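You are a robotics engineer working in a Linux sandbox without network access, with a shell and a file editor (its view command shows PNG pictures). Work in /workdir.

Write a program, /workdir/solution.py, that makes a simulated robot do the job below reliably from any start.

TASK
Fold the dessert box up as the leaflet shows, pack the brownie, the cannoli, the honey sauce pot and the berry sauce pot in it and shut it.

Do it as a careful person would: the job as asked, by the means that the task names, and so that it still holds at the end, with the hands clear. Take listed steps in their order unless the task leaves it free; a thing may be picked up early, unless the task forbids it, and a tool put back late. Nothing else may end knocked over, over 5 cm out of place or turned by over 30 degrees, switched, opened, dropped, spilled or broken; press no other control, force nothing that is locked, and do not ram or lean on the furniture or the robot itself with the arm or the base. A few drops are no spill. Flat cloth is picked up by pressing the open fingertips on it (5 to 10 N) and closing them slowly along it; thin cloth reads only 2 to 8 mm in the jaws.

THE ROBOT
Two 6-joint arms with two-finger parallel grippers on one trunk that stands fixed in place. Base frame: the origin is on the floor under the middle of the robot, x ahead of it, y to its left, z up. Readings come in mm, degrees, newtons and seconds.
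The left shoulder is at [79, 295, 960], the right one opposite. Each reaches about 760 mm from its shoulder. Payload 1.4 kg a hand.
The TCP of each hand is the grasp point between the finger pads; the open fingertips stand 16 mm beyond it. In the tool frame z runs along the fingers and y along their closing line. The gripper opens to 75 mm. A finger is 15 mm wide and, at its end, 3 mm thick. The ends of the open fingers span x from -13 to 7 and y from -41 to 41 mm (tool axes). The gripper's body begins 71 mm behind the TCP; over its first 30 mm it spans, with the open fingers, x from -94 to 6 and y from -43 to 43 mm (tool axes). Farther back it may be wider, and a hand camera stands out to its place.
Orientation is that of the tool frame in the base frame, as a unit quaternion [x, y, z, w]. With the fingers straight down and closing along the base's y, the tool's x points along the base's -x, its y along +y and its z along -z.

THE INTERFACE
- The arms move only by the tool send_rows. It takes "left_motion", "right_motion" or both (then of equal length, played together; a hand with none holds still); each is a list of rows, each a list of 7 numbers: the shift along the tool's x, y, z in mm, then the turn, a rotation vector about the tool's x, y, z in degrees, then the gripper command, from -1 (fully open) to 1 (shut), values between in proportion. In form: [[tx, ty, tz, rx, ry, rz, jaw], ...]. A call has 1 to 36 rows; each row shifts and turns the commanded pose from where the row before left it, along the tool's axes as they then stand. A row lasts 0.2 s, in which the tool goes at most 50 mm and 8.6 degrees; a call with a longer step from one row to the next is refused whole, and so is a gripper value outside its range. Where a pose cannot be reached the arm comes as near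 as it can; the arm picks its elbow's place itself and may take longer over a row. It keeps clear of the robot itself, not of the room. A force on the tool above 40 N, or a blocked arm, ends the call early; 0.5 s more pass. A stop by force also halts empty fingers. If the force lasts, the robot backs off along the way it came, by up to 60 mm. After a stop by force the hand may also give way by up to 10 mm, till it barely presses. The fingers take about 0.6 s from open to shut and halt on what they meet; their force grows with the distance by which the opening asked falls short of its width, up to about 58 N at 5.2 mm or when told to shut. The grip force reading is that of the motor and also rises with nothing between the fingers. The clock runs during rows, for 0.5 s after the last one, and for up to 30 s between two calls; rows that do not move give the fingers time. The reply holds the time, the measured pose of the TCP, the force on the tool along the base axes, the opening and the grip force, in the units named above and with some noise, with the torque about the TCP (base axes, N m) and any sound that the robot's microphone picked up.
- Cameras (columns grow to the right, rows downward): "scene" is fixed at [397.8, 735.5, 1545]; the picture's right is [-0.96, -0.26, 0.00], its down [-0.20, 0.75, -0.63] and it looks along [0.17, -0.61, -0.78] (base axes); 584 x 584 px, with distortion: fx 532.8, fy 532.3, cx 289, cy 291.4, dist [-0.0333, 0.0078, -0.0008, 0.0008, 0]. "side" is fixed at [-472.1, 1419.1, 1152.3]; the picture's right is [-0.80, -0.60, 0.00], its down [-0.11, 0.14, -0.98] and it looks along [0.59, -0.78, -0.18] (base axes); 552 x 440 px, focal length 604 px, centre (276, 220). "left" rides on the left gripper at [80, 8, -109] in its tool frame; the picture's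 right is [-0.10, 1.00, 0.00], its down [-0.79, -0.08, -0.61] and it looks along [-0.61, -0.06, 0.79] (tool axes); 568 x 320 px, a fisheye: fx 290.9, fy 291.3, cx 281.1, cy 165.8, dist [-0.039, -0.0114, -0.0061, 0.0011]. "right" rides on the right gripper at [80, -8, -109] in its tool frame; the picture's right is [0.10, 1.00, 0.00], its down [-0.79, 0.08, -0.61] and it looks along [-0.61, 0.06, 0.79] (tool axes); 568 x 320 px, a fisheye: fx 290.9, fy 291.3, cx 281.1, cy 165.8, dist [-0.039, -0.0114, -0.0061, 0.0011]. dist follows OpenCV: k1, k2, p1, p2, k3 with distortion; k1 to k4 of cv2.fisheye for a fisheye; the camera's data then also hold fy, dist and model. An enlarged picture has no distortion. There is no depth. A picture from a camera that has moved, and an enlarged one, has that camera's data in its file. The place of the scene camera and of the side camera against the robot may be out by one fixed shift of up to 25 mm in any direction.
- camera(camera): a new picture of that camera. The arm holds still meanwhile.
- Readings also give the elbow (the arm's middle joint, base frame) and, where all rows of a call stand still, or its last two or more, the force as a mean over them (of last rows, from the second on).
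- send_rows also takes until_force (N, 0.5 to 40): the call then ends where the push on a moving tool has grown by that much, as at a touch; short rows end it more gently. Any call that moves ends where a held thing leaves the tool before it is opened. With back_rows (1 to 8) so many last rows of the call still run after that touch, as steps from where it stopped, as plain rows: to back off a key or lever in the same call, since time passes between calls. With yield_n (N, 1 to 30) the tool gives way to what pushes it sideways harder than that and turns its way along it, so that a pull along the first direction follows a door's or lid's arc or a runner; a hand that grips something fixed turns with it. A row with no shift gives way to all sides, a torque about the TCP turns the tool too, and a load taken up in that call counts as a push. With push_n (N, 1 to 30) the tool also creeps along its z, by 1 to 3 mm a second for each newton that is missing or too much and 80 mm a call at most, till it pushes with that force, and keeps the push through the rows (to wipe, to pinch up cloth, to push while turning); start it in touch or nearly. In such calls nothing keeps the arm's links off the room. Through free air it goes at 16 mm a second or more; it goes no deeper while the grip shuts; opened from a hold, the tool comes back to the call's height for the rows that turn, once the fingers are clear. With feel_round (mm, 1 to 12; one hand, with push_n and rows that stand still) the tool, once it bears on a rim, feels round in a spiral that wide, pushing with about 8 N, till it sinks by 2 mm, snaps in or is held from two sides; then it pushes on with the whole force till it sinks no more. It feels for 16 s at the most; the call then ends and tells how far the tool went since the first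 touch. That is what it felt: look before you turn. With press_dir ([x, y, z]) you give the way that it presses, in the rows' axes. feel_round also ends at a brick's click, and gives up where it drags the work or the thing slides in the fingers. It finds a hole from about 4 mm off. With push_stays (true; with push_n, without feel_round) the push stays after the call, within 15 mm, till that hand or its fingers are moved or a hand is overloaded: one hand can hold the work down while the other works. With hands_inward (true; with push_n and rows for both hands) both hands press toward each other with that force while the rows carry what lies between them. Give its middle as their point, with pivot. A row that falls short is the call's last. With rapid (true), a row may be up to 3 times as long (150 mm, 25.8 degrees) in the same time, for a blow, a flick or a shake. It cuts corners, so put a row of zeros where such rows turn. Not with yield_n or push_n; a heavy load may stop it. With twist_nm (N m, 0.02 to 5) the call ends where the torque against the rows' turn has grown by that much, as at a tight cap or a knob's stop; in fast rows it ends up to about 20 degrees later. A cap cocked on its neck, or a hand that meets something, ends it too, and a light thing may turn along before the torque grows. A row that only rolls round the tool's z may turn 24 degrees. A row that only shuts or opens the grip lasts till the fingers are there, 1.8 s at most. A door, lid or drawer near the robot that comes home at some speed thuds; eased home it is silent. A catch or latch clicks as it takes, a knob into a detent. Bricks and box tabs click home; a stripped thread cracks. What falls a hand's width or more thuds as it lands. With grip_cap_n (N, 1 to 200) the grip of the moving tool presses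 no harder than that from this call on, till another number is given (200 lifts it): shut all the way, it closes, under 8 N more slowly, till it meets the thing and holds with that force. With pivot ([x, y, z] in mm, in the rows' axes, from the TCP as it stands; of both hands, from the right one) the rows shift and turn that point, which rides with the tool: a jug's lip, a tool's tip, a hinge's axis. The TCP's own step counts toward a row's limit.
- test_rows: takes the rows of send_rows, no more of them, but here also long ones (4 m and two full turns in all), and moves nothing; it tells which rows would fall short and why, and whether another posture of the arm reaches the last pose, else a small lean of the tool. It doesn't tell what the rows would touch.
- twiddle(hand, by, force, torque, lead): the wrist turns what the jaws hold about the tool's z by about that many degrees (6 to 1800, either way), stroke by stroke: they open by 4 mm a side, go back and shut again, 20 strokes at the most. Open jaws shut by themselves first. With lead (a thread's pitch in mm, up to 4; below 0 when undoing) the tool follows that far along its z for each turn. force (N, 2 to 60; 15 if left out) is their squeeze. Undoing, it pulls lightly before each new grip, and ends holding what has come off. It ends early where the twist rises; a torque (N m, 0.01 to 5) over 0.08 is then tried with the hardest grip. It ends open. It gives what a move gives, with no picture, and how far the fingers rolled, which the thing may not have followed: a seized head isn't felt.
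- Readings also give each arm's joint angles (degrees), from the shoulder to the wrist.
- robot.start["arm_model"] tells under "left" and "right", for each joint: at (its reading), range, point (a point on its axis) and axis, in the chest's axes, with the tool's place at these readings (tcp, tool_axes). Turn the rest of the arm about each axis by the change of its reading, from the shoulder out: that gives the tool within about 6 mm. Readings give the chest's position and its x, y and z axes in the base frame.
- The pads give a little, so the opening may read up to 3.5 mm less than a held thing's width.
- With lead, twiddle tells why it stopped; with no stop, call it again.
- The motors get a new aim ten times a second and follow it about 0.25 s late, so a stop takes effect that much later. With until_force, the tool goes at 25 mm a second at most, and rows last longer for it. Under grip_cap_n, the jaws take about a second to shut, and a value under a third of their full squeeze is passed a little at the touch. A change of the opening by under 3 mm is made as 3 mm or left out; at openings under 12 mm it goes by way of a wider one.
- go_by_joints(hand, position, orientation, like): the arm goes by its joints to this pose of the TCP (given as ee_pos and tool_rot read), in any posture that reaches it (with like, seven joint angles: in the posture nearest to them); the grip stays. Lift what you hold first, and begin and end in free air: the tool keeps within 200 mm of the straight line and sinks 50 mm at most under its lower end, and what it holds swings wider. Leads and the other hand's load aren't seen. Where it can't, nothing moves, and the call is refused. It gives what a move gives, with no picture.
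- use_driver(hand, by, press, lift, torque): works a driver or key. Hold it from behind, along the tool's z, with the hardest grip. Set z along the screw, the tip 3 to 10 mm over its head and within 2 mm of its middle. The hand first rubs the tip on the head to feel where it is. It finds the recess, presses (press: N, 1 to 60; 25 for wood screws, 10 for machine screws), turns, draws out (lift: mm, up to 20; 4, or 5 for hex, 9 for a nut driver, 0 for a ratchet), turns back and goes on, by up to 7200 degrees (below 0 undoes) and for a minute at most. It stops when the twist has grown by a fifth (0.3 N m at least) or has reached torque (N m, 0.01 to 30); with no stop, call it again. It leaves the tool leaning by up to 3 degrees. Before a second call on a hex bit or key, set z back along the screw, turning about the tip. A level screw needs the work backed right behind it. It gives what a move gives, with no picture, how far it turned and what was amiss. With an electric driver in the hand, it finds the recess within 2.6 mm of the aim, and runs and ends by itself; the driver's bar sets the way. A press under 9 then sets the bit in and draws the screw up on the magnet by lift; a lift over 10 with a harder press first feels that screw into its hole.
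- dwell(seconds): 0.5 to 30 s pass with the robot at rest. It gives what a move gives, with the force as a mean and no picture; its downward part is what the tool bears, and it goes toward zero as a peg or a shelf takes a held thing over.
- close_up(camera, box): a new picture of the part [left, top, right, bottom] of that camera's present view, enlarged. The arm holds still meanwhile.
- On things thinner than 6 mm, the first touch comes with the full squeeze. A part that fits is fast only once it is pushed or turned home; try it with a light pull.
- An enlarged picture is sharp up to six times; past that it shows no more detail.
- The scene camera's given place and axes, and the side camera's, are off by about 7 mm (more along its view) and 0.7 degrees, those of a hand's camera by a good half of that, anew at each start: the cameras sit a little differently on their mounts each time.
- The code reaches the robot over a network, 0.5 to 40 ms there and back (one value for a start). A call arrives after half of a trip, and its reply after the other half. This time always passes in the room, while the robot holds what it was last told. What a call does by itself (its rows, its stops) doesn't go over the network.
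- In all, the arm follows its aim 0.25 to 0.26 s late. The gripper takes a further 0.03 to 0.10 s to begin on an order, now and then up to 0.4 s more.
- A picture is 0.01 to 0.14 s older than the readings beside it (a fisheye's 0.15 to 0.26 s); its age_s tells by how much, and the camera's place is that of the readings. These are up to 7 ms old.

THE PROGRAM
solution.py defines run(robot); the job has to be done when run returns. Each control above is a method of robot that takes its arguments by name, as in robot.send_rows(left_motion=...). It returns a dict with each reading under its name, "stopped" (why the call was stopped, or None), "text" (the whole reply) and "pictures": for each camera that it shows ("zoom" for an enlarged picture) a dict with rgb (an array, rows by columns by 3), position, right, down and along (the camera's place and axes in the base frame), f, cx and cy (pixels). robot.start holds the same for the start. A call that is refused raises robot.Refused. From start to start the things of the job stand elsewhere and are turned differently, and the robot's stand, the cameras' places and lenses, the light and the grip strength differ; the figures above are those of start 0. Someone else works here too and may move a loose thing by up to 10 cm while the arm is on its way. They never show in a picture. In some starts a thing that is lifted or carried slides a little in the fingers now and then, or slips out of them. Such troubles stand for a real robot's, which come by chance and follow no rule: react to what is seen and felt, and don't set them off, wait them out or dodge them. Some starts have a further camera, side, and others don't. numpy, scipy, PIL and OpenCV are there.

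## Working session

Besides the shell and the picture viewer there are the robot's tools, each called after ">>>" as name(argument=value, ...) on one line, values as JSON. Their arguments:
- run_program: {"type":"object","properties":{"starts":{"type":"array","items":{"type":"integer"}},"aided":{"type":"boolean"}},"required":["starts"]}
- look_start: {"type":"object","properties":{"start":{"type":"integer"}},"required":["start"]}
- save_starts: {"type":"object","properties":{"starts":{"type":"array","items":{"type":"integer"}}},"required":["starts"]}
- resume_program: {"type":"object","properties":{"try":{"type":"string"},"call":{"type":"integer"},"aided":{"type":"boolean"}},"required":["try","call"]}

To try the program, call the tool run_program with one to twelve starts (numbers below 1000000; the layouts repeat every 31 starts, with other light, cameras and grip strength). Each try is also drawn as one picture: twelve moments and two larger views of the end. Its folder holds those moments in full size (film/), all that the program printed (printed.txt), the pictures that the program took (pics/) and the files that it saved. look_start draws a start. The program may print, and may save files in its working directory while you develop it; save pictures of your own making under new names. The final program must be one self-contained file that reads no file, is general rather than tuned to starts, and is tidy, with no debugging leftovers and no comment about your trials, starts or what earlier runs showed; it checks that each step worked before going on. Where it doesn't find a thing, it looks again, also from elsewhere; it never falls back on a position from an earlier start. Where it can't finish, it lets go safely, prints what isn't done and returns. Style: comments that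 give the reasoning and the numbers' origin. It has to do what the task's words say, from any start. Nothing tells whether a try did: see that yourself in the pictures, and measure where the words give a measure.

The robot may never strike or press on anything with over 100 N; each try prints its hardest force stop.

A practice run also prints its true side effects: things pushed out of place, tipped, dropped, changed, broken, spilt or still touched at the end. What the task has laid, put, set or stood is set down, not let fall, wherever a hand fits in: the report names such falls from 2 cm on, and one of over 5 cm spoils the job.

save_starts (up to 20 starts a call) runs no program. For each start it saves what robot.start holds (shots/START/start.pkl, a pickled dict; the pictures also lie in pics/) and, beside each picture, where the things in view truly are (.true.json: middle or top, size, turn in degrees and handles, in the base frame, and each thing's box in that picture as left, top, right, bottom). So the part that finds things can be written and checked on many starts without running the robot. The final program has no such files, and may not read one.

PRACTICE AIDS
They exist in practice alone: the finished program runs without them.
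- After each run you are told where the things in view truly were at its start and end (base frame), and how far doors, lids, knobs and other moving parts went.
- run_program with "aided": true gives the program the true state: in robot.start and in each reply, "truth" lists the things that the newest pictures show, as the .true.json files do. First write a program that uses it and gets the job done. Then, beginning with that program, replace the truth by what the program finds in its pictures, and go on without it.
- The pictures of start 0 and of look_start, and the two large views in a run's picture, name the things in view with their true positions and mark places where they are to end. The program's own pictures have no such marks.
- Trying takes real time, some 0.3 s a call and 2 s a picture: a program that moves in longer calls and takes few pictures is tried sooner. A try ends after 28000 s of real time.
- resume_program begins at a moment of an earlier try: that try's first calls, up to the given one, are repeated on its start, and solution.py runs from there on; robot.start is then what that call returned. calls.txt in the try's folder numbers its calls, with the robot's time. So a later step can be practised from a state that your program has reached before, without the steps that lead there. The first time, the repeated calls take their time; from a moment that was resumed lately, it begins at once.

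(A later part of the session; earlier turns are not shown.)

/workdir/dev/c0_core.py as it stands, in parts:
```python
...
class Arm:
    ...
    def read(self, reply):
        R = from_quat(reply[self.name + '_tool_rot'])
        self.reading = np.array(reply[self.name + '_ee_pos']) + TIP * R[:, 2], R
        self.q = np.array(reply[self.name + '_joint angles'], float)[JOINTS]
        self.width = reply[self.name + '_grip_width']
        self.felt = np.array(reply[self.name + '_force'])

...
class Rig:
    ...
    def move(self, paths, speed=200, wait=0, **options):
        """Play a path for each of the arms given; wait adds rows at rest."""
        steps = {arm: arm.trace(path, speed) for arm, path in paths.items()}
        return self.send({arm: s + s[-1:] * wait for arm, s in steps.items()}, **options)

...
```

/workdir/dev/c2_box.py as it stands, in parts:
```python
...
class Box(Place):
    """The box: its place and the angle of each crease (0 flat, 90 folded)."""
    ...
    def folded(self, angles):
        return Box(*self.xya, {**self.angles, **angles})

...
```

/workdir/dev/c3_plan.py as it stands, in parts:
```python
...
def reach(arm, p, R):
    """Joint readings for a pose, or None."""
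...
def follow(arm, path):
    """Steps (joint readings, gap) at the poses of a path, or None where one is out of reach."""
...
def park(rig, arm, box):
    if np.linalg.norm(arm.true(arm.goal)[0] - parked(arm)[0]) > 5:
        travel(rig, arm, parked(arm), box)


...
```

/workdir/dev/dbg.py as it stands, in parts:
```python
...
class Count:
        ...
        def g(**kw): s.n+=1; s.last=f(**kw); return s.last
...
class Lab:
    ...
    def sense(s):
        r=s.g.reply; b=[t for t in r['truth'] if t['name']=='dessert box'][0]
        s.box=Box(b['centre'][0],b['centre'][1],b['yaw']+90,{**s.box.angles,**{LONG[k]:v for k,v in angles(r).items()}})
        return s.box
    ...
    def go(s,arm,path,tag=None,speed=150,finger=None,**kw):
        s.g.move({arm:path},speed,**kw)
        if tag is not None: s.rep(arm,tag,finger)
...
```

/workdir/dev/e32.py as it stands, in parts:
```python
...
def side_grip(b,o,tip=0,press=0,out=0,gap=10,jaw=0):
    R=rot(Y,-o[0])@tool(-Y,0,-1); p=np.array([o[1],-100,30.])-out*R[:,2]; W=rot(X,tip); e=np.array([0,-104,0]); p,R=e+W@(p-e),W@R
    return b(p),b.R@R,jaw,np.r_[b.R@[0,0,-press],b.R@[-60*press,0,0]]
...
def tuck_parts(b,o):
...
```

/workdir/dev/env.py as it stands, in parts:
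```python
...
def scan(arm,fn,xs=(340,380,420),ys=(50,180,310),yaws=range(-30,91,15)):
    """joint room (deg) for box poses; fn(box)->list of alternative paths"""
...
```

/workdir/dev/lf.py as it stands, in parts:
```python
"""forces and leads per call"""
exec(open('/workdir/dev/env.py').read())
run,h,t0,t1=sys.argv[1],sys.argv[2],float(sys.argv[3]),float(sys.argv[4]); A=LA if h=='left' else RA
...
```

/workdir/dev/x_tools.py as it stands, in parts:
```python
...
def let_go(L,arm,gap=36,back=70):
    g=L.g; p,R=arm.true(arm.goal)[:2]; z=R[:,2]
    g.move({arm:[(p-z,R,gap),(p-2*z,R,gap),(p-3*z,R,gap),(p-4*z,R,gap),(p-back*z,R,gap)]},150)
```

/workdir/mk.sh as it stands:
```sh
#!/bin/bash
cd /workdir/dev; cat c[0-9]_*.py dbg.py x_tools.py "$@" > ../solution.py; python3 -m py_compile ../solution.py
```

```bash
cd /workdir; cat dev/e32.py
```

```text
def backwall(L):
    L.box=Box(390,163,51,{**L.box.angles,'front':43,'back':44,'flap':62}); L.mem['o2']=(1,-20,0); l,r=L.g.arms; hold(L.g,r,L.box,np.array([20,-190,CARD]),leaning(-30,40,0))
def over_parts(b,o):
    R=rot(X,o[1])@tool(X,o[2],o[0])
    def at(a,r,f=0,out=0,z=0): return b.pose(np.array([64,40,1.4])+rot(-Y,a)@[r,0,-4-out]+z*Z+out*X*0,R,75,-X,rot(-Y,a)@[0,0,f])
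    def ridge(a,f=0,back=0,z=-22): return b.pose(np.array([64,40,1.4])+rot(-Y,a)@[190,0,0]+[9+back,0,z],R,75,-X,[-f,0,0])
    return [[ridge(50,0,22,70)],[ridge(50,0,22,-15)],[ridge(60,1.5),ridge(75,1.5),ridge(90,1.5)],[at(100,150,2),at(106,100,3)],[at(115,56,3)],[at(128,54,4)],[at(138,54,6)],[at(146,54,7)],[at(146,54,7)],[at(135,54,4),at(110,54,1),at(95,54,0,15),at(90,60,0,35,200)]]
def over(L):
    g=L.g; l,r=g.arms; b=L.sense(); L.only=['F','B','lid','tuck','lbe']; Q=over_parts(b,L.mem['o2']); L.finger=-X; L.rep(l,'start')
    travel(g,l,Q[0][0],b); L.go(l,Q[1],'behind',150,-X); L.go(l,Q[2],'90',150,-X); L.go(l,Q[3],'106',150,-X); g.push(l,Q[4:9],120,9.5)
    g.reply=L.robot.dwell(seconds=7); L.rep(l,'7s',-X); L.go(l,Q[9][:-1],'off',150,-X)
    p,R=r.true(r.goal)[:2]; g.move({r:[(p,R),(p-60*R[:,2],R)]},200); L.box=b.folded({'back':85}); L.sense()
def ear_path(b,name,wall,o):
    s=SIDES[name]; e=1 if wall=='back' else -1; key='%s %s ear'%(name,wall); a0=min(b.angles[key],0); az0,az1,tilt,r0,r1=o
    def pose(a,f,out=0):
        st=b.folded({key:a,wall:min(b.angles[wall],90) if a>0 else b.angles[wall]}); t=np.clip(a/110,0,1)
        p=b.local(st.on(key,[e*90,s*(136 if a>30 else 143),-5-out]))
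        return b.pose(p,leaning(s*(az0+t*(az1-az0)),tilt,s*(r0+t*(r1-r0))),0,None,b.R.T@st.frame(key)[0]@[0,0,f])
    p=pose(a0,0,20); return [(p[0]-55*p[1][:,2],*p[1:]),p,pose(a0,0),pose(25,2),pose(55,2.5),pose(85,2.5),pose(110,2.5),pose(135,3),pose(100,1),pose(70,0),pose(60,0,25)]
def ear_plans(L,b,name,other=None):
    P=[]
    for wall,opts in (('front',[(abs(r+30)/30+abs(t-30)/5+abs(z+80)/10,(-65,z,t,r,r+d)) for r in (0,30,-30,60) for d in (30,0) for t in (25,35) for z in (-80,-60)]),
                      ('back',[(0,(z,-20,50,r0,r1)) for z in (-80,-100) for r0,r1 in((90,30),(90,60),(60,60))])):
        o=opts[pick(getattr(L.g,name),[(c,ear_path(b,name,wall,o)[:8]) for c,o in opts],other,[b],['lid','back','flap',name+' wing'])][1]; print(o); P.append(ear_path(b,name,wall,o))
    return P
def roll_parts(b,s,o,x=-15):
    u=s*Y; ax=cross(u,Z); a0=b.angles[('left' if s>0 else 'right')+' outer']
    def up(outer,psi,tilt,gap,d=57,f=2):
        p=np.array([x,s*103,1.4])+rot(ax,outer)@(65*u)+rot(ax,psi)@(d*u-4*Z)
        return b.pose(p,tool(u,tilt,o[0],0,o[1]),gap,-u,rot(ax,psi)@(f*Z))
    def at(z,tilt,gap,f=(0,0),jaw=None,y=105): return b.pose([x,s*y,z],tool(u,tilt,o[0],0,o[1]),gap,u,[0,s*f[0],f[1]],jaw)
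    return [[at(30,50,0,y=275),at(13,50,0,y=262),at(11,50,0,y=226)],[up(12,17,50,0,f=1),up(30,36,50,0,f=1.3)],
            [up(52,58,50,0,f=1),up(72,83,50,0,f=1.5)],[up(90,112,50,0),up(90,135,48,0,54)],[up(90,165,42,0,52,2.5)],[up(90,197,36,0,50,3)],
            [up(88,160,42,0,52,1),up(70,125,46,0,54,0),at(125,50,0,y=160),at(150,50,0,y=200)]]
def best(L,b,name,other=None,want=10):
    s=SIDES[name]; arm=getattr(L.g,name)
    opts=[(abs(abs(a)-want)/10,(k,a)) for k in (1,-1) for a in (0,20,-20,30,-30,10,-10)]
    o=opts[pick(arm,[(c,[p[-1] for p in roll_parts(b,s,o)[:6]]) for c,o in opts],other,[b.folded({'back':88})],['lid',name+' wing'])][1]; print(o); return roll_parts(b,s,o)
def lifted(b,o,h,f=0):
    p,*rest=grip_pose(b,o,91,force=(0,0,-f)); return (p+h*Z+(128-np.sqrt(128**2-h*h))*b.R[:,0],*rest)
def slant(b,o,r,gap):
    p=grip_pose(b,o,b.angles['front']+8,34)[0]; R=grip_pose(b,o,70)[1]; return p-(r-30)*R[:,2],R,gap,np.zeros(6)
def bring(L,h,to):
    g=L.g; b=L.sense(); L.only=['F','B']; s=1 if h is g.left else -1; there=Box(*to,b.angles)
    way=[Box(*(b.xya+t*(np.array(to)-b.xya))) for t in np.linspace(0,1,6)]
    opts=[(abs(a)/10,(k,a,s*y)) for k in (1,-1) for a in (0,15,-15,30,-30) for y in (40,)]
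    o=opts[pick(h,[(c,[slant(b,o,95,50),slant(b,o,30,50)]+[grip_pose(v,o,90) for v in way]) for c,o in opts])][1]; print(o)
    park(g,g.other(h),b); travel(g,h,slant(b,o,95,50),b); g.move({h:[slant(b,o,30,50)]},120); L.go(h,[grip_pose(b,o,70)],'pinch',60,grip_cap_n=200,wait=3)
    L.go(h,[grip_pose(b,o,70,force=(0,0,-3)),grip_pose(b,o,90,force=(0,0,-4))]+[grip_pose(v,o,90,force=(0,0,-1)) for v in way],'drag',100,wait=1); b=L.box=there
    g.move({h:[grip_pose(b,o,65,force=(0,0,-3))]},100); let_go(L,h,50,70); L.sense()
def rbring(L): bring(L,L.g.right,(415,175,-16))
def take(L,name,to):
    g=L.g; b=L.sense(); s=SIDES[name]; arm=getattr(g,name); h=g.other(arm); F=b.angles['front']; L.only=['F','B']
    there=Box(*to,{**b.angles,'front':85})
    work=Sweep(arm,follow(arm,[p[-1] for p in best(L,there,name)])+sum([follow(arm,p[2:8]) for p in ear_plans(L,there,name)],[]))
    opts=[(abs(a-25)/10+abs(y-35)/10,(k,s*a,-s*y)) for k in (1,-1) for a in (25,15,35) for y in (35,50,65)]
    ok=[(c,o,follow(h,[slant(b,o,95,50),slant(b,o,30,50),grip_pose(b,o,90)]+[lifted(there,o,55)])) for c,o in opts]; print([round(Sweep(h,t).to_room()) for c,o,t in ok if t])
    ok=[(c,o) for c,o,t in ok if t and Sweep(h,t).to_room()>12]
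    o=L.mem['o']=ok[pick(h,[(c,[grip_pose(there,o,91)]) for c,o in ok],work,[there],['flap','lid'])][1]; print(o)
    park(g,arm,b); travel(g,h,slant(b,o,95,50),b); g.move({h:[slant(b,o,30,50)]},120); L.go(h,[grip_pose(b,o,70)],'pinch',60,grip_cap_n=200,wait=3)
    L.go(h,[grip_pose(b,o,70,force=(0,0,-3)),grip_pose(b,o,90,force=(0,0,-4))],'upright',100)
    L.go(h,[grip_pose(Box(*(b.xya+t*(np.array(to)-b.xya))),o,90,force=(0,0,-1)) for t in np.linspace(0,1,6)],'drag',100,wait=1); b=L.box=Box(*to,{**b.angles,'front':85})
    L.go(h,[grip_pose(b,o,85,force=(0,0,-20))],'press',60,wait=1); L.sense(); estimate(L,h)
def estimate(L,h):
    o=L.mem['o']; p,R=h.pose(); n=R[:,1]*np.sign(R[:,1]@L.box.R[:,0]); yaw=azimuth(n); lean=np.degrees(np.arcsin(-n[2]))
    c=p-rot(Z,yaw)@(np.array([-64,o[2],0])+rot(Y,lean)@[0,0,30]); print('  est',c[:2],round(yaw,1),round(90+lean),'z',round(p[2]-TABLE,1),'true',L.box.xya)
def ears(L,name):
    g=L.g; b=L.sense(); arm=getattr(g,name); L.only=['F','B',name[0]+'fe',name[0]+'be',name[0]+'w','lid']; s=SIDES[name]
    for p,wall in zip(ear_plans(L,b,name,resting(g.other(arm))),('front','back')):
        travel(g,arm,p[0],L.box,0); g.move({arm:p[1:3]},150); L.go(arm,p[3:6],'85',100); L.go(arm,p[6:8],None,100)
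        g.reply=L.robot.dwell(seconds=5); L.rep(arm,'5s')
        L.go(arm,p[8:],'off',200); L.box.angles['%s %s ear'%(name,wall)]=78; L.sense()
    L.sense()
    if real() and min(L.box.angles[name+' front ear'],L.box.angles[name+' back ear'])<55: raise SystemExit
def under(L,name):
    g=L.g; b=L.sense(); s=SIDES[name]; arm=getattr(g,name); h=g.other(arm); c=name[0]; L.only=['F','B',c+'O',c+'T',c+'I',c+'fe',c+'be']; o=L.mem['o']; u=s*Y
    P=L.mem['P']=best(L,b,name,resting(h)); travel(g,arm,P[0][0],b)
    L.go(h,[lifted(b,o,0),lifted(b,o,25),lifted(b,o,55)],'lift',100); L.go(arm,P[0][1:],'under',100,-u); L.shot([0,s*170,40],150)
    g.move({h:[lifted(b,o,25),lifted(b,o,0,2),lifted(b,o,0,20)],arm:P[1][:1]},80,wait=1); L.rep(h,'down'); L.sense(); estimate(L,h)
def sweep(L,name):
    g=L.g; b=L.sense(); s=SIDES[name]; arm=getattr(g,name); side_only(L,name); u=s*Y
    P=L.mem['P']=best(L,b,name,resting(g.other(arm))); L.finger=-u
    L.go(arm,P[1][1:],'s1',100,-u); g.push(arm,P[2:6],120,10); g.reply=L.robot.dwell(seconds=3); L.rep(arm,'3s',-u)
    L.go(arm,P[6],'off',170,-u)
    L.box=b.folded({name+' outer':52,name+' top':25,name+' inner':45}); L.sense()
def shift(L,name,to):
    g=L.g; b=L.sense(); h=g.other(getattr(g,name)); o=L.mem['o']; L.only=['F','B']; arm=getattr(g,name)
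    there=Box(*to,b.angles); park(g,arm,b)
    L.go(h,[grip_pose(Box(*(b.xya+t*(np.array(to)-b.xya))),o,91,force=(0,0,-1)) for t in np.linspace(0,1,6)],'drag',100,wait=1,grip_cap_n=200); b=L.box=there
    L.go(h,[grip_pose(b,o,94,force=(0,0,-20))],'press',60,wait=1); L.sense(); estimate(L,h)
def side_only(L,name): c=name[0]; L.only=['F','B','lid',c+'w',c+'O',c+'T',c+'I',c+'fe',c+'be']
def chain(b,o,back,lid,tuck,f=0,d=32,gap=3,jaw=0):
    st=b.folded({'back':back,'lid':lid,'flap':tuck}); R=b.R.T@st.frame('flap')[0]
    a=np.array([cos(o[1]),sin(o[1]),0]); p=b.local(st.on('flap',[254+32,o[2],1.4]+(d-32)*a))
    return b.pose(p,R@axes(-a,o[0]*cross(Z,a)),gap,None,[-f,0,0],jaw)
def nudge(L,name):
    g=L.g; b=L.sense(); s=SIDES[name]; arm=getattr(g,name); side_only(L,name); L.only.append('tuck'); B=b.angles['back']; T=b.angles['flap']
    def parts(o): c=lambda *a,**k: chain(b,o,*a,**k); return [[c(B,0,T,d=95,gap=70,jaw=70)],[c(B,0,T,gap=70,jaw=70)],[c(B,0,T)],[c(85,4,T-8,1),c(92,7,T-8,1.5)]]
    opts=[(abs(a)/10,(k,s*a,s*y)) for k in (1,-1) for a in (0,15,30,45,-15) for y in (30,)]
    o=opts[pick(arm,[(c,[p[-1] for p in parts(o)]) for c,o in opts],resting(g.other(arm)))][1]; P=parts(o); print(o)
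    travel(g,arm,P[0][0],b); g.move({arm:P[1]},130); L.go(arm,P[2],'pinch',60,grip_cap_n=200,wait=3); L.go(arm,P[3],'pull',90,wait=3)
    let_go(L,arm,60,65); L.box=b.folded({'back':89}); L.sense()
def finish_parts(b,s,o):
    u=s*Y; ax=cross(u,Z); name='left' if s>0 else 'right'; a0=b.angles[name+' outer']; k=s
    R=lambda tilt,along: rot(Y,-along)@tool(u,tilt,k)
    def up(outer,psi,tilt,gap=75,f=2,out=0,z=0):
        p=np.array([o[2],s*103,1.4+z])+rot(ax,outer)@(65*u)+rot(ax,psi)@(52*u-(6+out)*Z)
        return b.pose(p,R(tilt,np.interp(tilt,[0,40],[o[0],o[1]])),gap,-u,rot(ax,psi)@(f*Z))
    def at(z,tilt,gap,inward,down,t,jaw=None): return b.pose([o[2]+t*(36-o[2]),s*105,z],R(tilt,o[0]+t*(42-o[0])),gap,u,[0,-s*inward,-down],jaw)
    def palm(force,tilt,jaw,inward=2,y=99,up=0):
        W=R(tilt,48); arm=W@[6,0,-87]; f=force*unit(0.45*W[:,2]-0.55*Z)-inward*u
        tips=np.array([40,s*y,69+up-arm[2]]); tips[1]-=0.5*arm[1]
        return b(tips),b.R@W,jaw,np.r_[b.R@f,b.R@cross(arm,f)]
    psi=a0+b.angles[name+' top']+b.angles[name+' inner']
    return [[up(a0,psi,40,75,0,22,30)],[up(a0,psi,40,75,0,12)],[up(68,psi+28,40,75,1.5),up(86,160,38,75,2)],[up(90,184,24,70,2.5)],
            [at(55,3,58,6,2,0),at(48,0,56,6,5,0.2),at(42,-2,52,6,6,0.4),at(33,-3,46,6,5,0.7),at(22,-4,38,5,3,1),at(16,-4,32,4,1,1)]],palm,at
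def rollover(L,name):
    g=L.g; b=L.sense(); s=SIDES[name]; arm=getattr(g,name); side_only(L,name); u=s*Y; U=b.R@u
    opts=[(abs(a-35)/8+abs(t-30)/10+abs(x)/10,(a,t,x)) for a in (35,45) for t in (20,30,40) for x in (0,-10)]
    def path(o): P,palm,at=finish_parts(b,s,o); return [p[-1] for p in P]+[palm(0,-8,9)]
    o=opts[pick(arm,[(c,path(o)) for c,o in opts],resting(g.other(arm)),[b.folded({'back':90})],['lid',name+' wing','flap'])][1]; print(o); P,palm,at=finish_parts(b,s,o); L.finger=-u
    def rep(tag):
        A=angles(g.reply); O,T,I=[A.get(name[0]+k,0) for k in 'OTI']; q=O+T+I; p,R=arm.pose()
        print('     ',tag,'B%.1f O%.1f T%.1f I%.1f tab y%.1f z%.1f'%(A.get('B',0),O,T,I,103+65*cos(O)+7*cos(O+T)+66*cos(q),1.4+65*sin(O)+7*sin(O+T)+66*sin(q)),'tilt',round(np.degrees(np.arcsin(-R[:,2]@U))),'along',round(np.degrees(np.arccos(-R[2,2]))),'tip',b.local(p).round(),'palm',b.local(p+R@[6,0,-87]).round(),'w',arm.width,'F',arm.felt.round(),g.clicks)
    travel(g,arm,P[0][0],b); L.go(arm,P[1],None,120,-u,grip_cap_n=200); g.push(arm,P[2:4],120,12); L.finger=u
    L.go(arm,P[4],None,50,u); rep('half'); g.clicks=0
    for k in range(4):
        L.go(arm,[at(15,-4,20,2,-1,1),at(15,-1,9,1,-3,1,0)],None,60,wait=3); rep('shut')
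        if arm.width<11.5: break
    p,R=arm.pose(); y=s*b.local(p+R@[6,0,-45])[1]; print('wall at',y)
    if g.clicks<2: L.go(arm,[palm(4,-3,0,0,y),palm(24,-4,0,0,y)],None,40,wait=3,grip_cap_n=10); rep('press')
    if g.clicks<2: L.go(arm,[palm(24,-5,34,0,y)],None,60,wait=3); rep('open')
    if g.clicks<2: L.go(arm,[palm(32,-7,34,0,y)],None,60,wait=3); rep('more')
    p,R=palm(0,0,30,y=y)[:2]; L.go(arm,[palm(0,0,34,0,y,up=5),(p-85*R[:,2]+15*Z,R,34)],None,150); rep('off')
    for dy in (-2,):
        if g.clicks>=2: break
        R=rot(Y,-22)@tool(u,-4,s); T=lambda z,f: b.pose([-3,s*(y+dy),z],R,0,None,f*unit(0.6*R[:,2]-0.4*Z))
        L.go(arm,[T(100,0),T(80,0)],None,100); g.settle([arm]); rep('over')
        L.go(arm,[T(71,0),T(70,28)],None,40,wait=2); rep('tip'); L.go(arm,[T(70,0),T(100,0)],None,100)
    if real() and g.clicks<2: raise SystemExit
    L.box=b.folded({name+' outer':90,name+' top':90,name+' inner':90,'back':88}); L.sense()
def wing_parts(b,s,o):
    name='left' if s>0 else 'right'; tilt,aside=o; w0=min(b.angles[name+' wing'],0)
    def at(w,lid,gap,f,out=0,jaw=None,d=42,r=58,az=0,back=91):
        st=b.folded({name+' wing':w,'lid':lid,'back':back}); p=b.local(st.on(name+' wing',[128+r,s*(92+d),-out])); R=rot(Z,-s*az)@rot(X,-s*tilt)@tool(-X,0,-s)
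        return b.pose(p,R,gap,-X,f*(b.R.T@st.frame(name+' wing')[0]@Z),jaw)
    p=at(w0,b.angles['lid'],50,0,out=32,az=aside,back=b.angles['back']-3)
    return [[(p[0]-60*p[1][:,2],*p[1:])],[p],[at(w0,0,50,1,out=8,az=aside),at(20,11,50,2.2,out=6,az=aside)],[at(45,13,50,3.5,out=4,az=aside)],[at(70,8,54,4.5,out=3,az=aside/2),at(95,0,54,5,out=2)],[at(115,-2,44,5,out=1,d=38,r=55),at(135,-2,32,3,d=33,r=52)],
            [at(155,0,20,1,d=27,r=48),at(178,0,6,0,jaw=0,d=24,r=46)],[at(150,0,45,0,d=27,r=46),at(120,0,65,0,d=30,r=46),at(100,0,70,0,out=8,d=34,r=46),at(95,0,70,0,out=55,d=34,r=46)]]
def wing(L,name):
    g=L.g; b=L.sense(); s=SIDES[name]; arm=getattr(g,name); c=name[0]; L.only=['F','B','lid',c+'w',c+'T','tuck']; L.finger=-X
    opts=[(abs(t-70)/8+abs(a)/8,(t,a)) for t in (70,62,78) for a in (15,0,-15)]
    o=opts[pick(arm,[(c,[p[-1] for p in wing_parts(b,s,o)]) for c,o in opts],resting(g.other(arm)),[b],['flap'])][1]; print(o); P=wing_parts(b,s,o)
    travel(g,arm,P[0][0],b); g.move({arm:P[1]},120); g.settle([arm],3); L.rep(arm,'behind',-X); g.push(arm,P[2:6],100,10); L.go(arm,P[6],'shut',80,-X,wait=3,grip_cap_n=200)
    g.reply=L.robot.dwell(seconds=6); L.rep(arm,'6s'); L.go(arm,P[7],'off',120,-X); L.box=b.folded({name+' wing':100}); L.sense()
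def rwing(L): wing(L,'right')
def rtake(L): take(L,'right',(420,175,-16))
def rears(L): ears(L,'right')
def runder(L): under(L,'right')
def rsweep(L): sweep(L,'right')
def rshift(L): shift(L,'right',(410,130,5))
def rnudge(L): nudge(L,'right')
def rroll(L): rollover(L,'right')
def side_grip(b,o,tip=0,press=0,out=0,gap=10,jaw=0):
    R=rot(Y,-o[0])@tool(-Y,0,-1); p=np.array([o[1],-100,30.])-out*R[:,2]; W=rot(X,tip); e=np.array([0,-104,0]); p,R=e+W@(p-e),W@R
    return b(p),b.R@R,jaw,np.r_[b.R@[0,0,-press],b.R@[-60*press,0,0]]
def rgrip(L):
    g=L.g; b=L.sense(); l,r=g.arms; L.only=['F','B','rw','rT']; to=(410,90,10); there=Box(*to,b.angles)
    opts=[(abs(a-35)/10+abs(x+25)/20,(a,x)) for a in (25,35,45) for x in (-15,-25,-35)]
    o=L.mem['g']=opts[pick(r,[(c,[side_grip(b,o,out=70,jaw=45),side_grip(b,o,jaw=45),side_grip(there,o),side_grip(there,o,9)]) for c,o in opts],resting(l),[b],['right wing','front','lid'])][1]; print(o)
    travel(g,r,side_grip(b,o,out=70,jaw=45),b); g.move({r:[side_grip(b,o,jaw=45)]},120); L.go(r,[side_grip(b,o)],'pinch',60,grip_cap_n=200,wait=3)
    g.move({l:[grip_pose(b,L.mem['o'],90)]},100); let_go(L,l,40,70); park(g,l,b)
    L.go(r,[side_grip(Box(*(b.xya+t*(np.array(to)-b.xya))),o,press=1) for t in np.linspace(0,1,6)],'drag',100,wait=1); b=L.box=there
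    L.go(r,[side_grip(b,o,press=18)],'press',60,wait=1); L.sense()
def lears(L): ears(L,'left')
def lunder(L):
    g=L.g; b=L.sense(); l,r=g.arms; side_only(L,'left'); o=L.mem['g']
    P=best(L,b,'left',resting(r)); travel(g,l,P[0][0],b)
    L.go(r,[side_grip(b,o,0,2),side_grip(b,o,7,0)],'tip',60); L.go(l,P[0][1:],'under',100,-Y)
    g.move({r:[side_grip(b,o,0,2),side_grip(b,o,0,18)],l:P[1][:1]},60,wait=1); L.rep(r,'down'); L.sense()
def lsweep(L): sweep(L,'left')
def lroll(L): rollover(L,'left')
def lwing(L): wing(L,'left')
def letgo(L):
    g=L.g; b=L.sense(); l,r=g.arms; g.move({r:[side_grip(b,L.mem['g'])]},100); let_go(L,r,45,75); L.sense()
def tuck_parts(b,o):
    az,y=o
    def at(lid,tuck,tilt,n=0,t=0,out=0,rho=35):
        st=b.folded({'lid':lid,'flap':tuck,'back':89}); F=b.R.T@st.frame('flap')[0]
        return b.pose(b.local(st.on('flap',[254+rho,y,-4-out])),leaning(az,tilt,0),0,None,F@[t,0,n])
    def top(z,f=0): return b.pose([-42,y/2,z],leaning(az,25,0),0,None,f*unit(leaning(az,12,0)[:,2]))
    l0,t0=b.angles['lid'],b.angles['flap']
    return [[at(l0,t0,45,out=45)],[at(l0,t0,45,out=12)],[at(l0+3,t0+8,45,2),at(18,78,45,3)],[at(35,80,45,3,0.5)],[at(50,82,45,3,1),at(56,84,45,3.5,1.5)],
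            [at(57,100,50,6,2.5)],[at(58,115,52,8.5,3.5)],[at(65,113,52,8,4)],[at(72,106,52,6,4)],[at(72,100,52,0,0,14),at(66,95,45,0,0,30,-5)],[top(135)],[top(105),top(72,3),top(69,14)],[top(69),top(130)]]
def stop_pose(b,o,out=0,f=0,z=52,y=-25):
    return b.pose([69+out,y,z],leaning(*o),0,None,[-f,0,0])
def close(L):
    g=L.g; b=L.sense(); l,r=g.arms; L.only=['F','B','lid','tuck','rw','lw']; L.finger=None
    opts=[(abs(a+15)/15,(a,-20)) for a in (-15,-30,-45,0)]
    o=opts[pick(l,[(c,[p[-1] for p in tuck_parts(b,o)]) for c,o in opts])][1]; print(o); P=tuck_parts(b,o)
    work=Sweep(l,follow(l,[p[-1] for p in P[4:9]])); half=b.folded({'lid':55,'flap':85})
    opts=[(abs(z-90)/15+abs(t-40)/10+abs(k)/45,(z,t,k)) for z in (90,75,105,60) for t in (30,40,50) for k in (0,45,-45,90,-90)]
    q=opts[pick(r,[(c,[stop_pose(b,q,15),stop_pose(b,q)]) for c,q in opts],work,[half])][1]; print(q)
    park(g,r,b); travel(g,l,P[0][0],b); g.move({l:P[1]},100); g.settle([l],3); L.rep(l,'over'); g.push(l,P[2:5],80,8); b=L.sense() if real() else half
    L.shot([0,0,80],150); P=tuck_parts(b,o)
    p=stop_pose(b,q,25); travel(g,r,(p[0]-50*p[1][:,2],*p[1:]),b); g.move({r:[p,stop_pose(b,q,3)]},80); L.rep(r,'stop')
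    for k,f in ((5,3.5),(6,6),(7,5),(8,3)):
        g.move({l:P[k],r:[stop_pose(b,q,0,f)]},50,wait=1); L.rep(l,'tuck')
    L.shot([0,0,80],150); g.move({l:P[9],r:[stop_pose(b,q,0,0),stop_pose(b,q,10)]},80); L.rep(l,'off'); g.move({r:[(p[0]-50*p[1][:,2],*p[1:])]},150); park(g,r,b)
    b=L.sense(); P=tuck_parts(b,o); L.go(l,P[10],None,120); L.go(l,P[11],'press',50); g.reply=L.robot.dwell(seconds=8); L.go(l,P[12],'off',100); g.reply=L.robot.dwell(seconds=10); L.rep(l,'10s'); L.shot([0,0,50],150)
def run(robot):
    Lab(robot).play(backwall,over,rbring,rtake,rears,runder,rsweep,rshift,rroll,rwing,rgrip,lears,lunder,lsweep,lroll,lwing,letgo,close)
```

```bash
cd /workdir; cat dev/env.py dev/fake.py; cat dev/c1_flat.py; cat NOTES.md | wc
```

```text
import sys,pickle,json
import numpy as np
np.set_printoptions(precision=1,suppress=True,linewidth=200)
exec(open('/workdir/dev/c0_core.py').read()); exec(open('/workdir/dev/c1_flat.py').read()); exec(open('/workdir/dev/c2_box.py').read()); exec(open('/workdir/dev/c3_plan.py').read())
def start(s):
    st=pickle.load(open(f'/workdir/shots/{s%31}/start.pkl','rb'))
    st['truth']=json.load(open(f'/workdir/shots/{s%31}/pics/000_scene.true.json'))['things']; return st
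_st=start(21); LA,RA=Arm('left',_st),Arm('right',_st)
def scan(arm,fn,xs=(340,380,420),ys=(50,180,310),yaws=range(-30,91,15)):
    """joint room (deg) for box poses; fn(box)->list of alternative paths"""
    print('yaw      ',*['%3d'%a for a in yaws])
    for x in xs:
        for y in ys:
            row=[]
            for a in yaws:
                best=None
                for path in fn(Box(x,y,a)):
                    st=follow(arm,path)
                    if st:
                        sw=Sweep(arm,st); v=min(sw.room,sw.to_room()+10); best=v if best is None else max(best,v)
                row.append('  .' if best is None else '%3d'%best)
            print('%3d %4d '%(x,y),*row)
"""Ideal kinematic stand-in: catches reach errors before a real try."""
import sys,pickle,json,glob,os
import numpy as np
ns={}; exec(compile(open('/workdir/solution.py').read(),'solution.py','exec'),ns)
s=int(sys.argv[1]); st=pickle.load(open(f'/workdir/shots/{s%31}/start.pkl','rb'))
st['truth']=json.load(open(f'/workdir/shots/{s%31}/pics/000_scene.true.json'))['things']
from scipy.spatial.transform import Rotation as Rot
class R:
    class Refused(Exception): pass
    start=st
    def __init__(s): s.a={h:ns['Arm'](h,st) for h in('left','right')}; s.r=dict(st); s.r['text']='time_s'; s.r['stopped']=None; s.n=0
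    def send_rows(s,**k):
        s.r=dict(s.r); s.n+=1
        for h,a in s.a.items():
            rows=k.get(h+'_motion')
            if not rows: continue
            p=np.array(s.r[h+'_ee_pos']); Q=ns['from_quat'](s.r[h+'_tool_rot']); n=len(rows)
            for w in rows:
                assert np.linalg.norm(w[:3])<=50 and np.linalg.norm(w[3:6])<=8.6
                p=p+Q@w[:3]; Q=Q@ns['turn'](w[3:6]); q=a.solve(p+16*Q[:,2],Q,a.q)
                if q is None: print('  FAKE unreachable',h,p,a.q)
                else: a.q=q
            s.r[h+'_ee_pos']=list(p); s.r[h+'_tool_rot']=list(Rot.from_matrix(Q).as_quat()); s.r[h+'_joint angles']=list(np.insert(a.q,2,0)); s.r[h+'_grip_width']=(1-rows[-1][6])*37.5
            d=ns['between'](*[ns['arm_balls'](v,v.q,40) for v in s.a.values()])
            if d<12: print('  FAKE arms near',h,round(d),'call',s.n); 
        s.r['time_s']+=0.2*n+0.5; return s.r
    def go_by_joints(s,**k): return s.r
    def dwell(s,seconds): s.r['time_s']+=seconds; return s.r
    def camera(s,camera): return s.r
    def close_up(s,camera,box): return dict(s.r,pictures={'zoom':st['pictures']['scene']})
ns['startno']=lambda:s; ns['montage']=lambda *a,**k:None
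if 'Lab' in ns:
    ns['Lab'].mark=lambda *a:None; ns['trace']=lambda *a:None; ns['Arm'].missing=lambda s:np.zeros(3); ns['FAKE']=1; ns['STIFF']=ns['STIFF']*1e4
    if len(sys.argv)<3: ns['Lab'].rep=lambda *a,**k:None; ns['print']=lambda *a,**k:None
    ns['survey']=lambda *a:None; s0=ns['Lab'].sense; ns['Lab'].sense=lambda L:s0(L) if not L.box.xya.any() else L.box; ex=os.path.exists
    ns['pickle']=type('P',(),dict(load=staticmethod(lambda f:dict(left=np.zeros(18),right=np.zeros(18))),dump=staticmethod(lambda *a:None)))
    ns['open']=lambda *a:None
os.chdir('/tmp'); r=R(); ns['run'](r); print('fake ok',s,round(r.r['time_s']),'s',r.n,'calls')


# ---------------------------------------------------------------- the flat blank

# Box frame: origin on the table under the middle of the floor, x towards the lid, y to the left.
# Left half of the cut outline in mm, measured in enlarged pictures; only the stretches with
# bare table beside them.
RIM = [[(-129.5, 11), (-129.5, 101)], [(-127.7, 103), (-126.5, 135.6), (-112.4, 160.8), (-70.3, 160.8)],
       [(-61.4, 171.3), (-59.4, 239.4), (-47.5, 239.4)], [(-18.8, 239.4), (18.8, 239.4)],
       [(47.5, 239.4), (59.4, 239.4), (61.4, 171.3)],
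       [(70.3, 160.8), (112.4, 160.8), (126.5, 135.6), (127.7, 107)],
       [(139.6, 111.9), (151.5, 125.7), (168.3, 138.6), (185.1, 148), (226.7, 148), (249, 94)],
       [(256.4, 88.1), (292, 88.1)], [(314.8, 65.3), (314.8, 0)]]


def rim_points(step=6):
    """Points along the outline on the card's upper face, and the outward direction at each."""
    points, normals = [], []
    for line in RIM:
        for a, b in zip(np.array(line[:-1]), np.array(line[1:])):
            n, t = max(1, int(np.linalg.norm(b - a) / step)), unit(b - a)
            for i in range(n):
                x, y = a + (b - a) * (i + 0.5) / n
                points += [(x, y, CARD), (x, -y, CARD)]
                normals += [(-t[1], t[0], 0), (-t[1], -t[0], 0)]
    return np.array(points), np.array(normals)


class Place:
    """Where the box stands on the table."""

    def __init__(self, x, y, yaw):
        self.xya = np.array([x, y, yaw], float)
        self.p, self.R = np.array([x, y, TABLE]), rot(Z, yaw)

    def __call__(self, points):
        return np.asarray(points, float) @ self.R.T + self.p

    def local(self, points):
        return (np.asarray(points, float) - self.p) @ self.R


def find_rim(view, points, normals, reach):
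    """Look across each model point for the step from pale card to the bluer table."""
    pixels = view.project(points)
    along = view.project(points + cross(normals, Z)) - pixels
    across = along[:, ::-1] * [-1, 1] / np.linalg.norm(along, axis=1)[:, None]
    across *= np.sign((across * (view.project(points + normals) - pixels)).sum(1))[:, None]
    s = np.arange(-reach - 2, reach + 2.01, 0.5)
    colour = view.colours(pixels[:, None] + across[:, None] * s[:, None])
    inner, outer = colour[:, :-8], colour[:, 8:]
    tint = lambda c: np.log((c[..., 2] + 5) / (c[..., 0] + 5))
    step = (colour[:, 2:-6, 0] - colour[:, 6:-2, 0]) * (
        (inner.min(-1) > 70) & (tint(inner) < 0.2) & (tint(outer) > np.maximum(tint(inner) + 0.12, 0.05)))
    i, k = np.arange(len(points)), np.clip(step.argmax(1), 1, step.shape[1] - 2)
    a, b, c = step[i, k - 1], step[i, k], step[i, k + 1]
    fine = np.where((a > 0) & (c > 0), 0.25 * (a - c) / (a - 2 * b + c - 1e-6), 0)
    found = pixels + across * (s[4:-4][k] + np.clip(fine, -0.5, 0.5))[:, None]
    return found, across, (b > 15) & view.inside(pixels, 4)


def fit_camera(view, box, reaches=(25, 16, 8, 4, 3), doubt=(10, 4)):
    """Move the camera till the blank's outline lies on the picture; keeps the points that agree."""
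    points, normals = rim_points()
    points, normals = box(points), normals @ box.R.T
    p0, R0, x = view.p, view.R, np.zeros(6)
    for reach in reaches:
        found, across, ok = find_rim(view, points, normals, reach)

        def misses(x):
            pixels = view.project(points[ok], (p0 + x[:3], turn(x[3:]) @ R0))
            return np.r_[((pixels - found[ok]) * across[ok]).sum(1), x / np.repeat(doubt, 3)]
        fit = least_squares(misses, x, loss='cauchy', f_scale=max(0.5, reach / 5))
        x = fit.x
        view.p, view.R = p0 + x[:3], turn(x[3:]) @ R0
    seen = ok.sum()
    ok[ok] = np.abs(fit.fun[:-6]) < 1
    view.rim = points[ok], found[ok], across[ok]
    return ok.sum() > max(40, 0.8 * seen)


def calibrate(arm, views):
    """Find the arm's errors from its pictures of the blank."""
    def misses(errors):
        out = [errors / ERRORS]
        for view in views:
            points, found, across = view.rim
            miss = ((view.project(points, camera_place(view, errors)) - found) * across).sum(1)
            out.append(miss * np.sqrt(12 / len(miss)))     # play in the joints: a picture is worth 12 points
        return np.concatenate(out)
    fit = least_squares(misses, arm.errors, x_scale=ERRORS)
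    arm.errors = fit.x
    return np.sqrt((fit.fun[len(ERRORS):] ** 2).sum() / 12 / len(views))


def parked(arm):
    """A pose out of the other arm's way and out of the view of the box."""
    side = np.sign(arm.points[0, 1])
    return np.array([270, side * 430, TABLE + 200]), rot(Z, side * 20) @ DOWN


def survey(rig, arm, box, count=6):
    """Look at the blank in postures as unlike as can be, and calibrate the arm by these pictures."""
    rng = np.random.default_rng(0)
    heading = np.degrees(np.arctan2(*(box.p - arm.points[0])[1::-1]))
    options = []
    for _ in range(150):
        R = rot(Z, heading) @ turn([rng.uniform(-30, 30), rng.uniform(-40, 15), 0]) @ rot(Z, rng.uniform(-85, 85)) @ DOWN
        sight = R @ [-0.61, 0, 0.79]     # the hand camera's line of sight
        camera = box([rng.uniform(-40, 80), rng.uniform(-100, 100), 0]) - sight * rng.uniform(260, 330)
        p = camera - R @ [80, 0, -109 - TIP]
        if p[2] < TABLE + 90 or camera[2] < TABLE + 130 or not 230 < p[0] < box.p[0] + 120 or sight[2] > -0.55:
            continue
        q = arm.solve(p, R, arm.goal)
        if q is not None and arm.room(q) > 8:
            options.append(q)
    chosen = [min(options, key=lambda q: np.abs(q - arm.goal).max())]
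    while len(chosen) < count:
        chosen.append(max(options, key=lambda q: min(np.linalg.norm((q - c) * [1, 1, 1, 1, 1, 0.6]) for c in chosen)))
    views = []
    while chosen:
        q = chosen.pop(int(np.argmin([np.abs(q - arm.goal).max() for q in chosen])))
        rig.swing(arm, [q], wait=2)
        view = rig.look(arm)
        if fit_camera(view, box, (25, 16, 8, 4, 3) if len(views) < 2 else (10, 5, 3)):
            views.append(view)
            miss = calibrate(arm, views)
    print(arm.name, len(views), round(miss, 2), arm.errors)
    rig.swing(arm, [arm.solve(*parked(arm), arm.goal)])
    arm.views = views
     57    2046   11558
```

```bash
cd /workdir; cat > /tmp/s1.py <<'E'
exec(open('/workdir/dev/env.py').read())
src=open('/workdir/dev/e32.py').read()
exec(src[src.index('def tuck_parts'):src.index('def close')])
A={'front':90,'back':89,'lid':5,'flap':62}
def mk(b): return b.folded(A)
for arm in (LA,RA):
  for az in (0,-25,-50) if arm is LA else (0,25,50):
    print(arm.name,'az',az)
    scan(arm,lambda b:[[p[-1] for p in tuck_parts(mk(b),(az,0))]],xs=(410,450,490),ys=(0,90,180),yaws=range(-30,31,15))
E
time python3 /tmp/s1.py
```

```text
left az 0
yaw       -30 -15   0  15  30
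410    0   30  11   1   7  11
410   90   16  11   1   7  27
410  180   10   8   1   7  27
450    0   37  43  41  29   7
450   90   24  27  35  42  29
450  180   19  16  20  30  39
490    0   41  38  31  16   .
490   90   33  34  42  42  27
490  180   28  25  28  37  41
left az -25
yaw       -30 -15   0  15  30
410    0   30  30  20   7   9
410   90   21  17  20   7   9
410  180   21  12   9   7   9
450    0   38  37  42  45  36
450   90   30  26  27  34  45
450  180   30  21  17  20  28
490    0   36  42  44  41  32
490   90   40  34  35  41  45
490  180   40  30  26  28  36
left az -50
yaw       -30 -15   0  15  30
410    0   40  34  33  37  22
410   90   36  25  20  21  22
410  180   25  26  15  12  14
450    0   33  42  40  43  46
450   90   30  34  29  29  34
450  180   20  35  25  20  22
490    0    0  29  41  46  42
490   90   21  38  38  37  41
490  180   13  32  34  29  30
right az 0
yaw       -30 -15   0  15  30
410    0   11   7   1  11  30
410   90    .   .   1  11  35
410  180    .   .   .   .   .
450    0    7  29  41  43  37
450   90    .   .   .  16  25
450  180    .   .   .   .   .
490    0    .  16  31  38  41
490   90    .   .   .   .   .
490  180    .   .   .   .   .
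right az 25
yaw       -30 -15   0  15  30
410    0    9   7  20  30  30
410   90    9   7  20  44  42
410  180    .   .   .   .   .
450    0   36  45  42  37  38
450   90    5  24  30  30  26
450  180    .   .   .   .   .
490    0   32  41  44  42  36
490   90    .   .   6   5   .
490  180    .   .   .   .   .
right az 50
yaw       -30 -15   0  15  30
410    0   22  37  33  34  40
410   90   22  37  46  40  27
410  180    .   .   4   .   .
450    0   46  43  40  42  33
450   90   26  37  33  22   .
450  180    .   .   .   .   .
490    0   42  46  41  29   0
490   90   -3  20  10   .   .
490  180    .   .   .   .   .
real	0m3.613s
user	0m3.624s
sys	0m0.089s
```

```bash
cd /workdir; cp dev/e32.py dev/e33.py; python3 - <<'E'
s=open('/workdir/dev/e33.py').read()
s=s.replace("""    g=L.g; b=L.sense(); l,r=g.arms; g.move({r:[side_grip(b,L.mem['g'])]},100); let_go(L,r,45,75); L.sense()""",
"""    g=L.g; b=L.sense(); l,r=g.arms; o=L.mem['g']; to=(450,70,5); park(g,l,b)
    L.go(r,[side_grip(Box(*(b.xya+t*(np.array(to)-b.xya))),o,press=1) for t in np.linspace(0,1,4)],'drag',100,wait=1); b=L.box=Box(*to,b.angles)
    g.move({r:[side_grip(b,o)]},100); let_go(L,r,45,75); L.sense()""")
open('/workdir/dev/e33.py','w').write(s)
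E
./mk.sh e33.py; python3 dev/fake.py 21 v 2>&1 | grep -v '^[0-9 ]' | tail -20
```

```text
(70, 0)
pick 12.321267833528324 3 [104.  19.  45.  13.]
(35, -15)
pick 19.0 16 [25. 44. 56. 21.]
(-65, -80, 25, -30, 0)
pick 20 0 [35. 28. 98. 22.]
(-80, -20, 50, 90, 30)
pick 13.165846554541446 2 [54. 14. 92. 26.]
(1, -20)
pick 13.165846554541446 2 [54. 14. 92. 26.]
(1, -20)
pick 11.452209875802987 2 [56. 15. 58. 11.]
(35, 30, 0)
wall at 99.03546218828357
pick 11.97660932563528 2 [ 14.  47. 110.  22.]
(70, -15)
pick 20.0 0 [67. 32. 99. 99.]
(-15, -20)
Traceback (most recent call last):
TypeError: 'NoneType' object is not iterable
```

```bash
cd /workdir; cat > /tmp/s1.py <<'E'
exec(open('/workdir/dev/env.py').read())
src=open('/workdir/dev/e32.py').read()
exec(src[src.index('def tuck_parts'):src.index('def close')])
b=Box(450,70,5).folded({'front':90,'back':88,'lid':0,'flap':62})
P=tuck_parts(b,(-15,-20))
for p,st in zip(P,follow(LA,[p[-1] for p in P])): print(p[-1][0].round(),st[0].round(),reach(LA,*p[-1][:2]))
E
python3 /tmp/s1.py
```

```text
[513.  55. 992.] [ 33.  22.  81.  34. 106.  16.] [ 32.6  22.4  80.7  34.2 105.8  16.4]
[497.  54. 964.] [ 34.  20.  91.  27. 107.  17.] [ 33.9  19.9  90.6  27.  106.7  17.4]
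[445.  49. 928.] [ 39.  13. 107.  18. 110.  21.] [ 39.   13.3 107.2  18.3 110.1  21.4]
[412.  47. 901.] [ 43.  11. 117.  12. 112.  24.] [ 42.7  10.9 116.6  12.4 112.5  24.4]
[387.  44. 855.] [ 46.  13. 126.   2. 115.  27.] [ 46.   12.9 125.9   2.2 114.6  27.2]
[393.  45. 846.] [ 46.  14. 131.  -9. 117.  25.] [ 46.5  13.9 130.9  -8.6 117.1  25.4]
[401.  46. 840.] [ 46.  16. 132. -14. 118.  24.] [ 46.   15.7 132.2 -13.9 117.6  24.1]
[397.  45. 826.] [ 47.  18. 134. -17. 118.  25.] [ 46.6  17.7 133.8 -17.3 118.   24.6]
[391.  45. 812.] [ 47.  20. 135. -21. 119.  25.] [ 47.4  19.8 135.5 -20.8 118.6  25.2]
[371.  43. 875.] [ 48.   8. 126.   8. 116.  29.] [ 48.1   8.5 125.6   7.7 115.9  29. ]
[409.  56. 875.] [ 37.  23.  98.  36. 101.  25.] [ 37.2  23.   98.2  36.3 101.1  25. ]
[409.  56. 809.] [ 37.  29. 106.  23. 101.  25.] [ 37.2  28.9 105.8  22.8 101.1  25. ]
[409.  56. 870.] [ 37.  23.  99.  35. 101.  25.] [ 37.2  23.4  98.9  35.2 101.1  25. ]
```

```bash
cd /workdir; python3 dev/fake.py 21 v 2>&1 | tail -20
```

```text
    Lab(robot).play(backwall,over,rbring,rtake,rears,runder,rsweep,rshift,rroll,rwing,rgrip,lears,lunder,lsweep,lroll,lwing,letgo,close)
    ~~~~~~~~~~~~~~~^^^^^^^^^^^^^^^^^^^^^^^^^^^^^^^^^^^^^^^^^^^^^^^^^^^^^^^^^^^^^^^^^^^^^^^^^^^^^^^^^^^^^^^^^^^^^^^^^^^^^^^^^^^^^^^^^^^^^
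  File "solution.py", line 850, in play
    f(s); s.mark(f.__name__)
    ~^^^
  File "solution.py", line 1115, in close
    q=opts[pick(r,[(c,[stop_pose(b,q,15),stop_pose(b,q)]) for c,q in opts],work,[half])][1]; print(q)
           ~~~~^^^^^^^^^^^^^^^^^^^^^^^^^^^^^^^^^^^^^^^^^^^^^^^^^^^^^^^^^^^^^^^^^^^^^^^^
  File "solution.py", line 881, in pick
    sw=Sweep(arm,steps); parts=[2*(sw.room-6),sw.to_room()-5,sw.to_arm(other) if other else 99,sw.to_box(boxes,panels,4)+10 if boxes else 99]; sc=min(20,*parts)-price
                                                                                               ~~~~~~~~~^^^^^^^^^^^^^^^^
  File "solution.py", line 655, in to_box
    return min((box.distance(self.centres[use], panels) - self.radii[use]).min() for box in boxes)
  File "solution.py", line 655, in <genexpr>
    return min((box.distance(self.centres[use], panels) - self.radii[use]).min() for box in boxes)
                ~~~~~~~~~~~~^^^^^^^^^^^^^^^^^^^^^^^^^^^
  File "solution.py", line 624, in distance
    for name in names:
                ^^^^^
TypeError: 'NoneType' object is not iterable
```

```bash
cd /workdir; sed -i 's/work,\[half\])\]\[1\]; print(q)/work,[half],list(PANELS))][1]; print(q)/' dev/e33.py; ./mk.sh e33.py; python3 dev/fake.py 21 v 2>&1 | grep -v '^[0-9 ]' | tail -8
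```

```text
wall at 99.03546218828357
pick 11.97660932563528 2 [ 14.  47. 110.  22.]
(70, -15)
pick 20.0 0 [67. 32. 99. 99.]
(-15, -20)
pick 5.903788294388134 22 [25. 82. 65.  8.]
(75, 40, -45)
fake ok 21 334 s 160 calls
```

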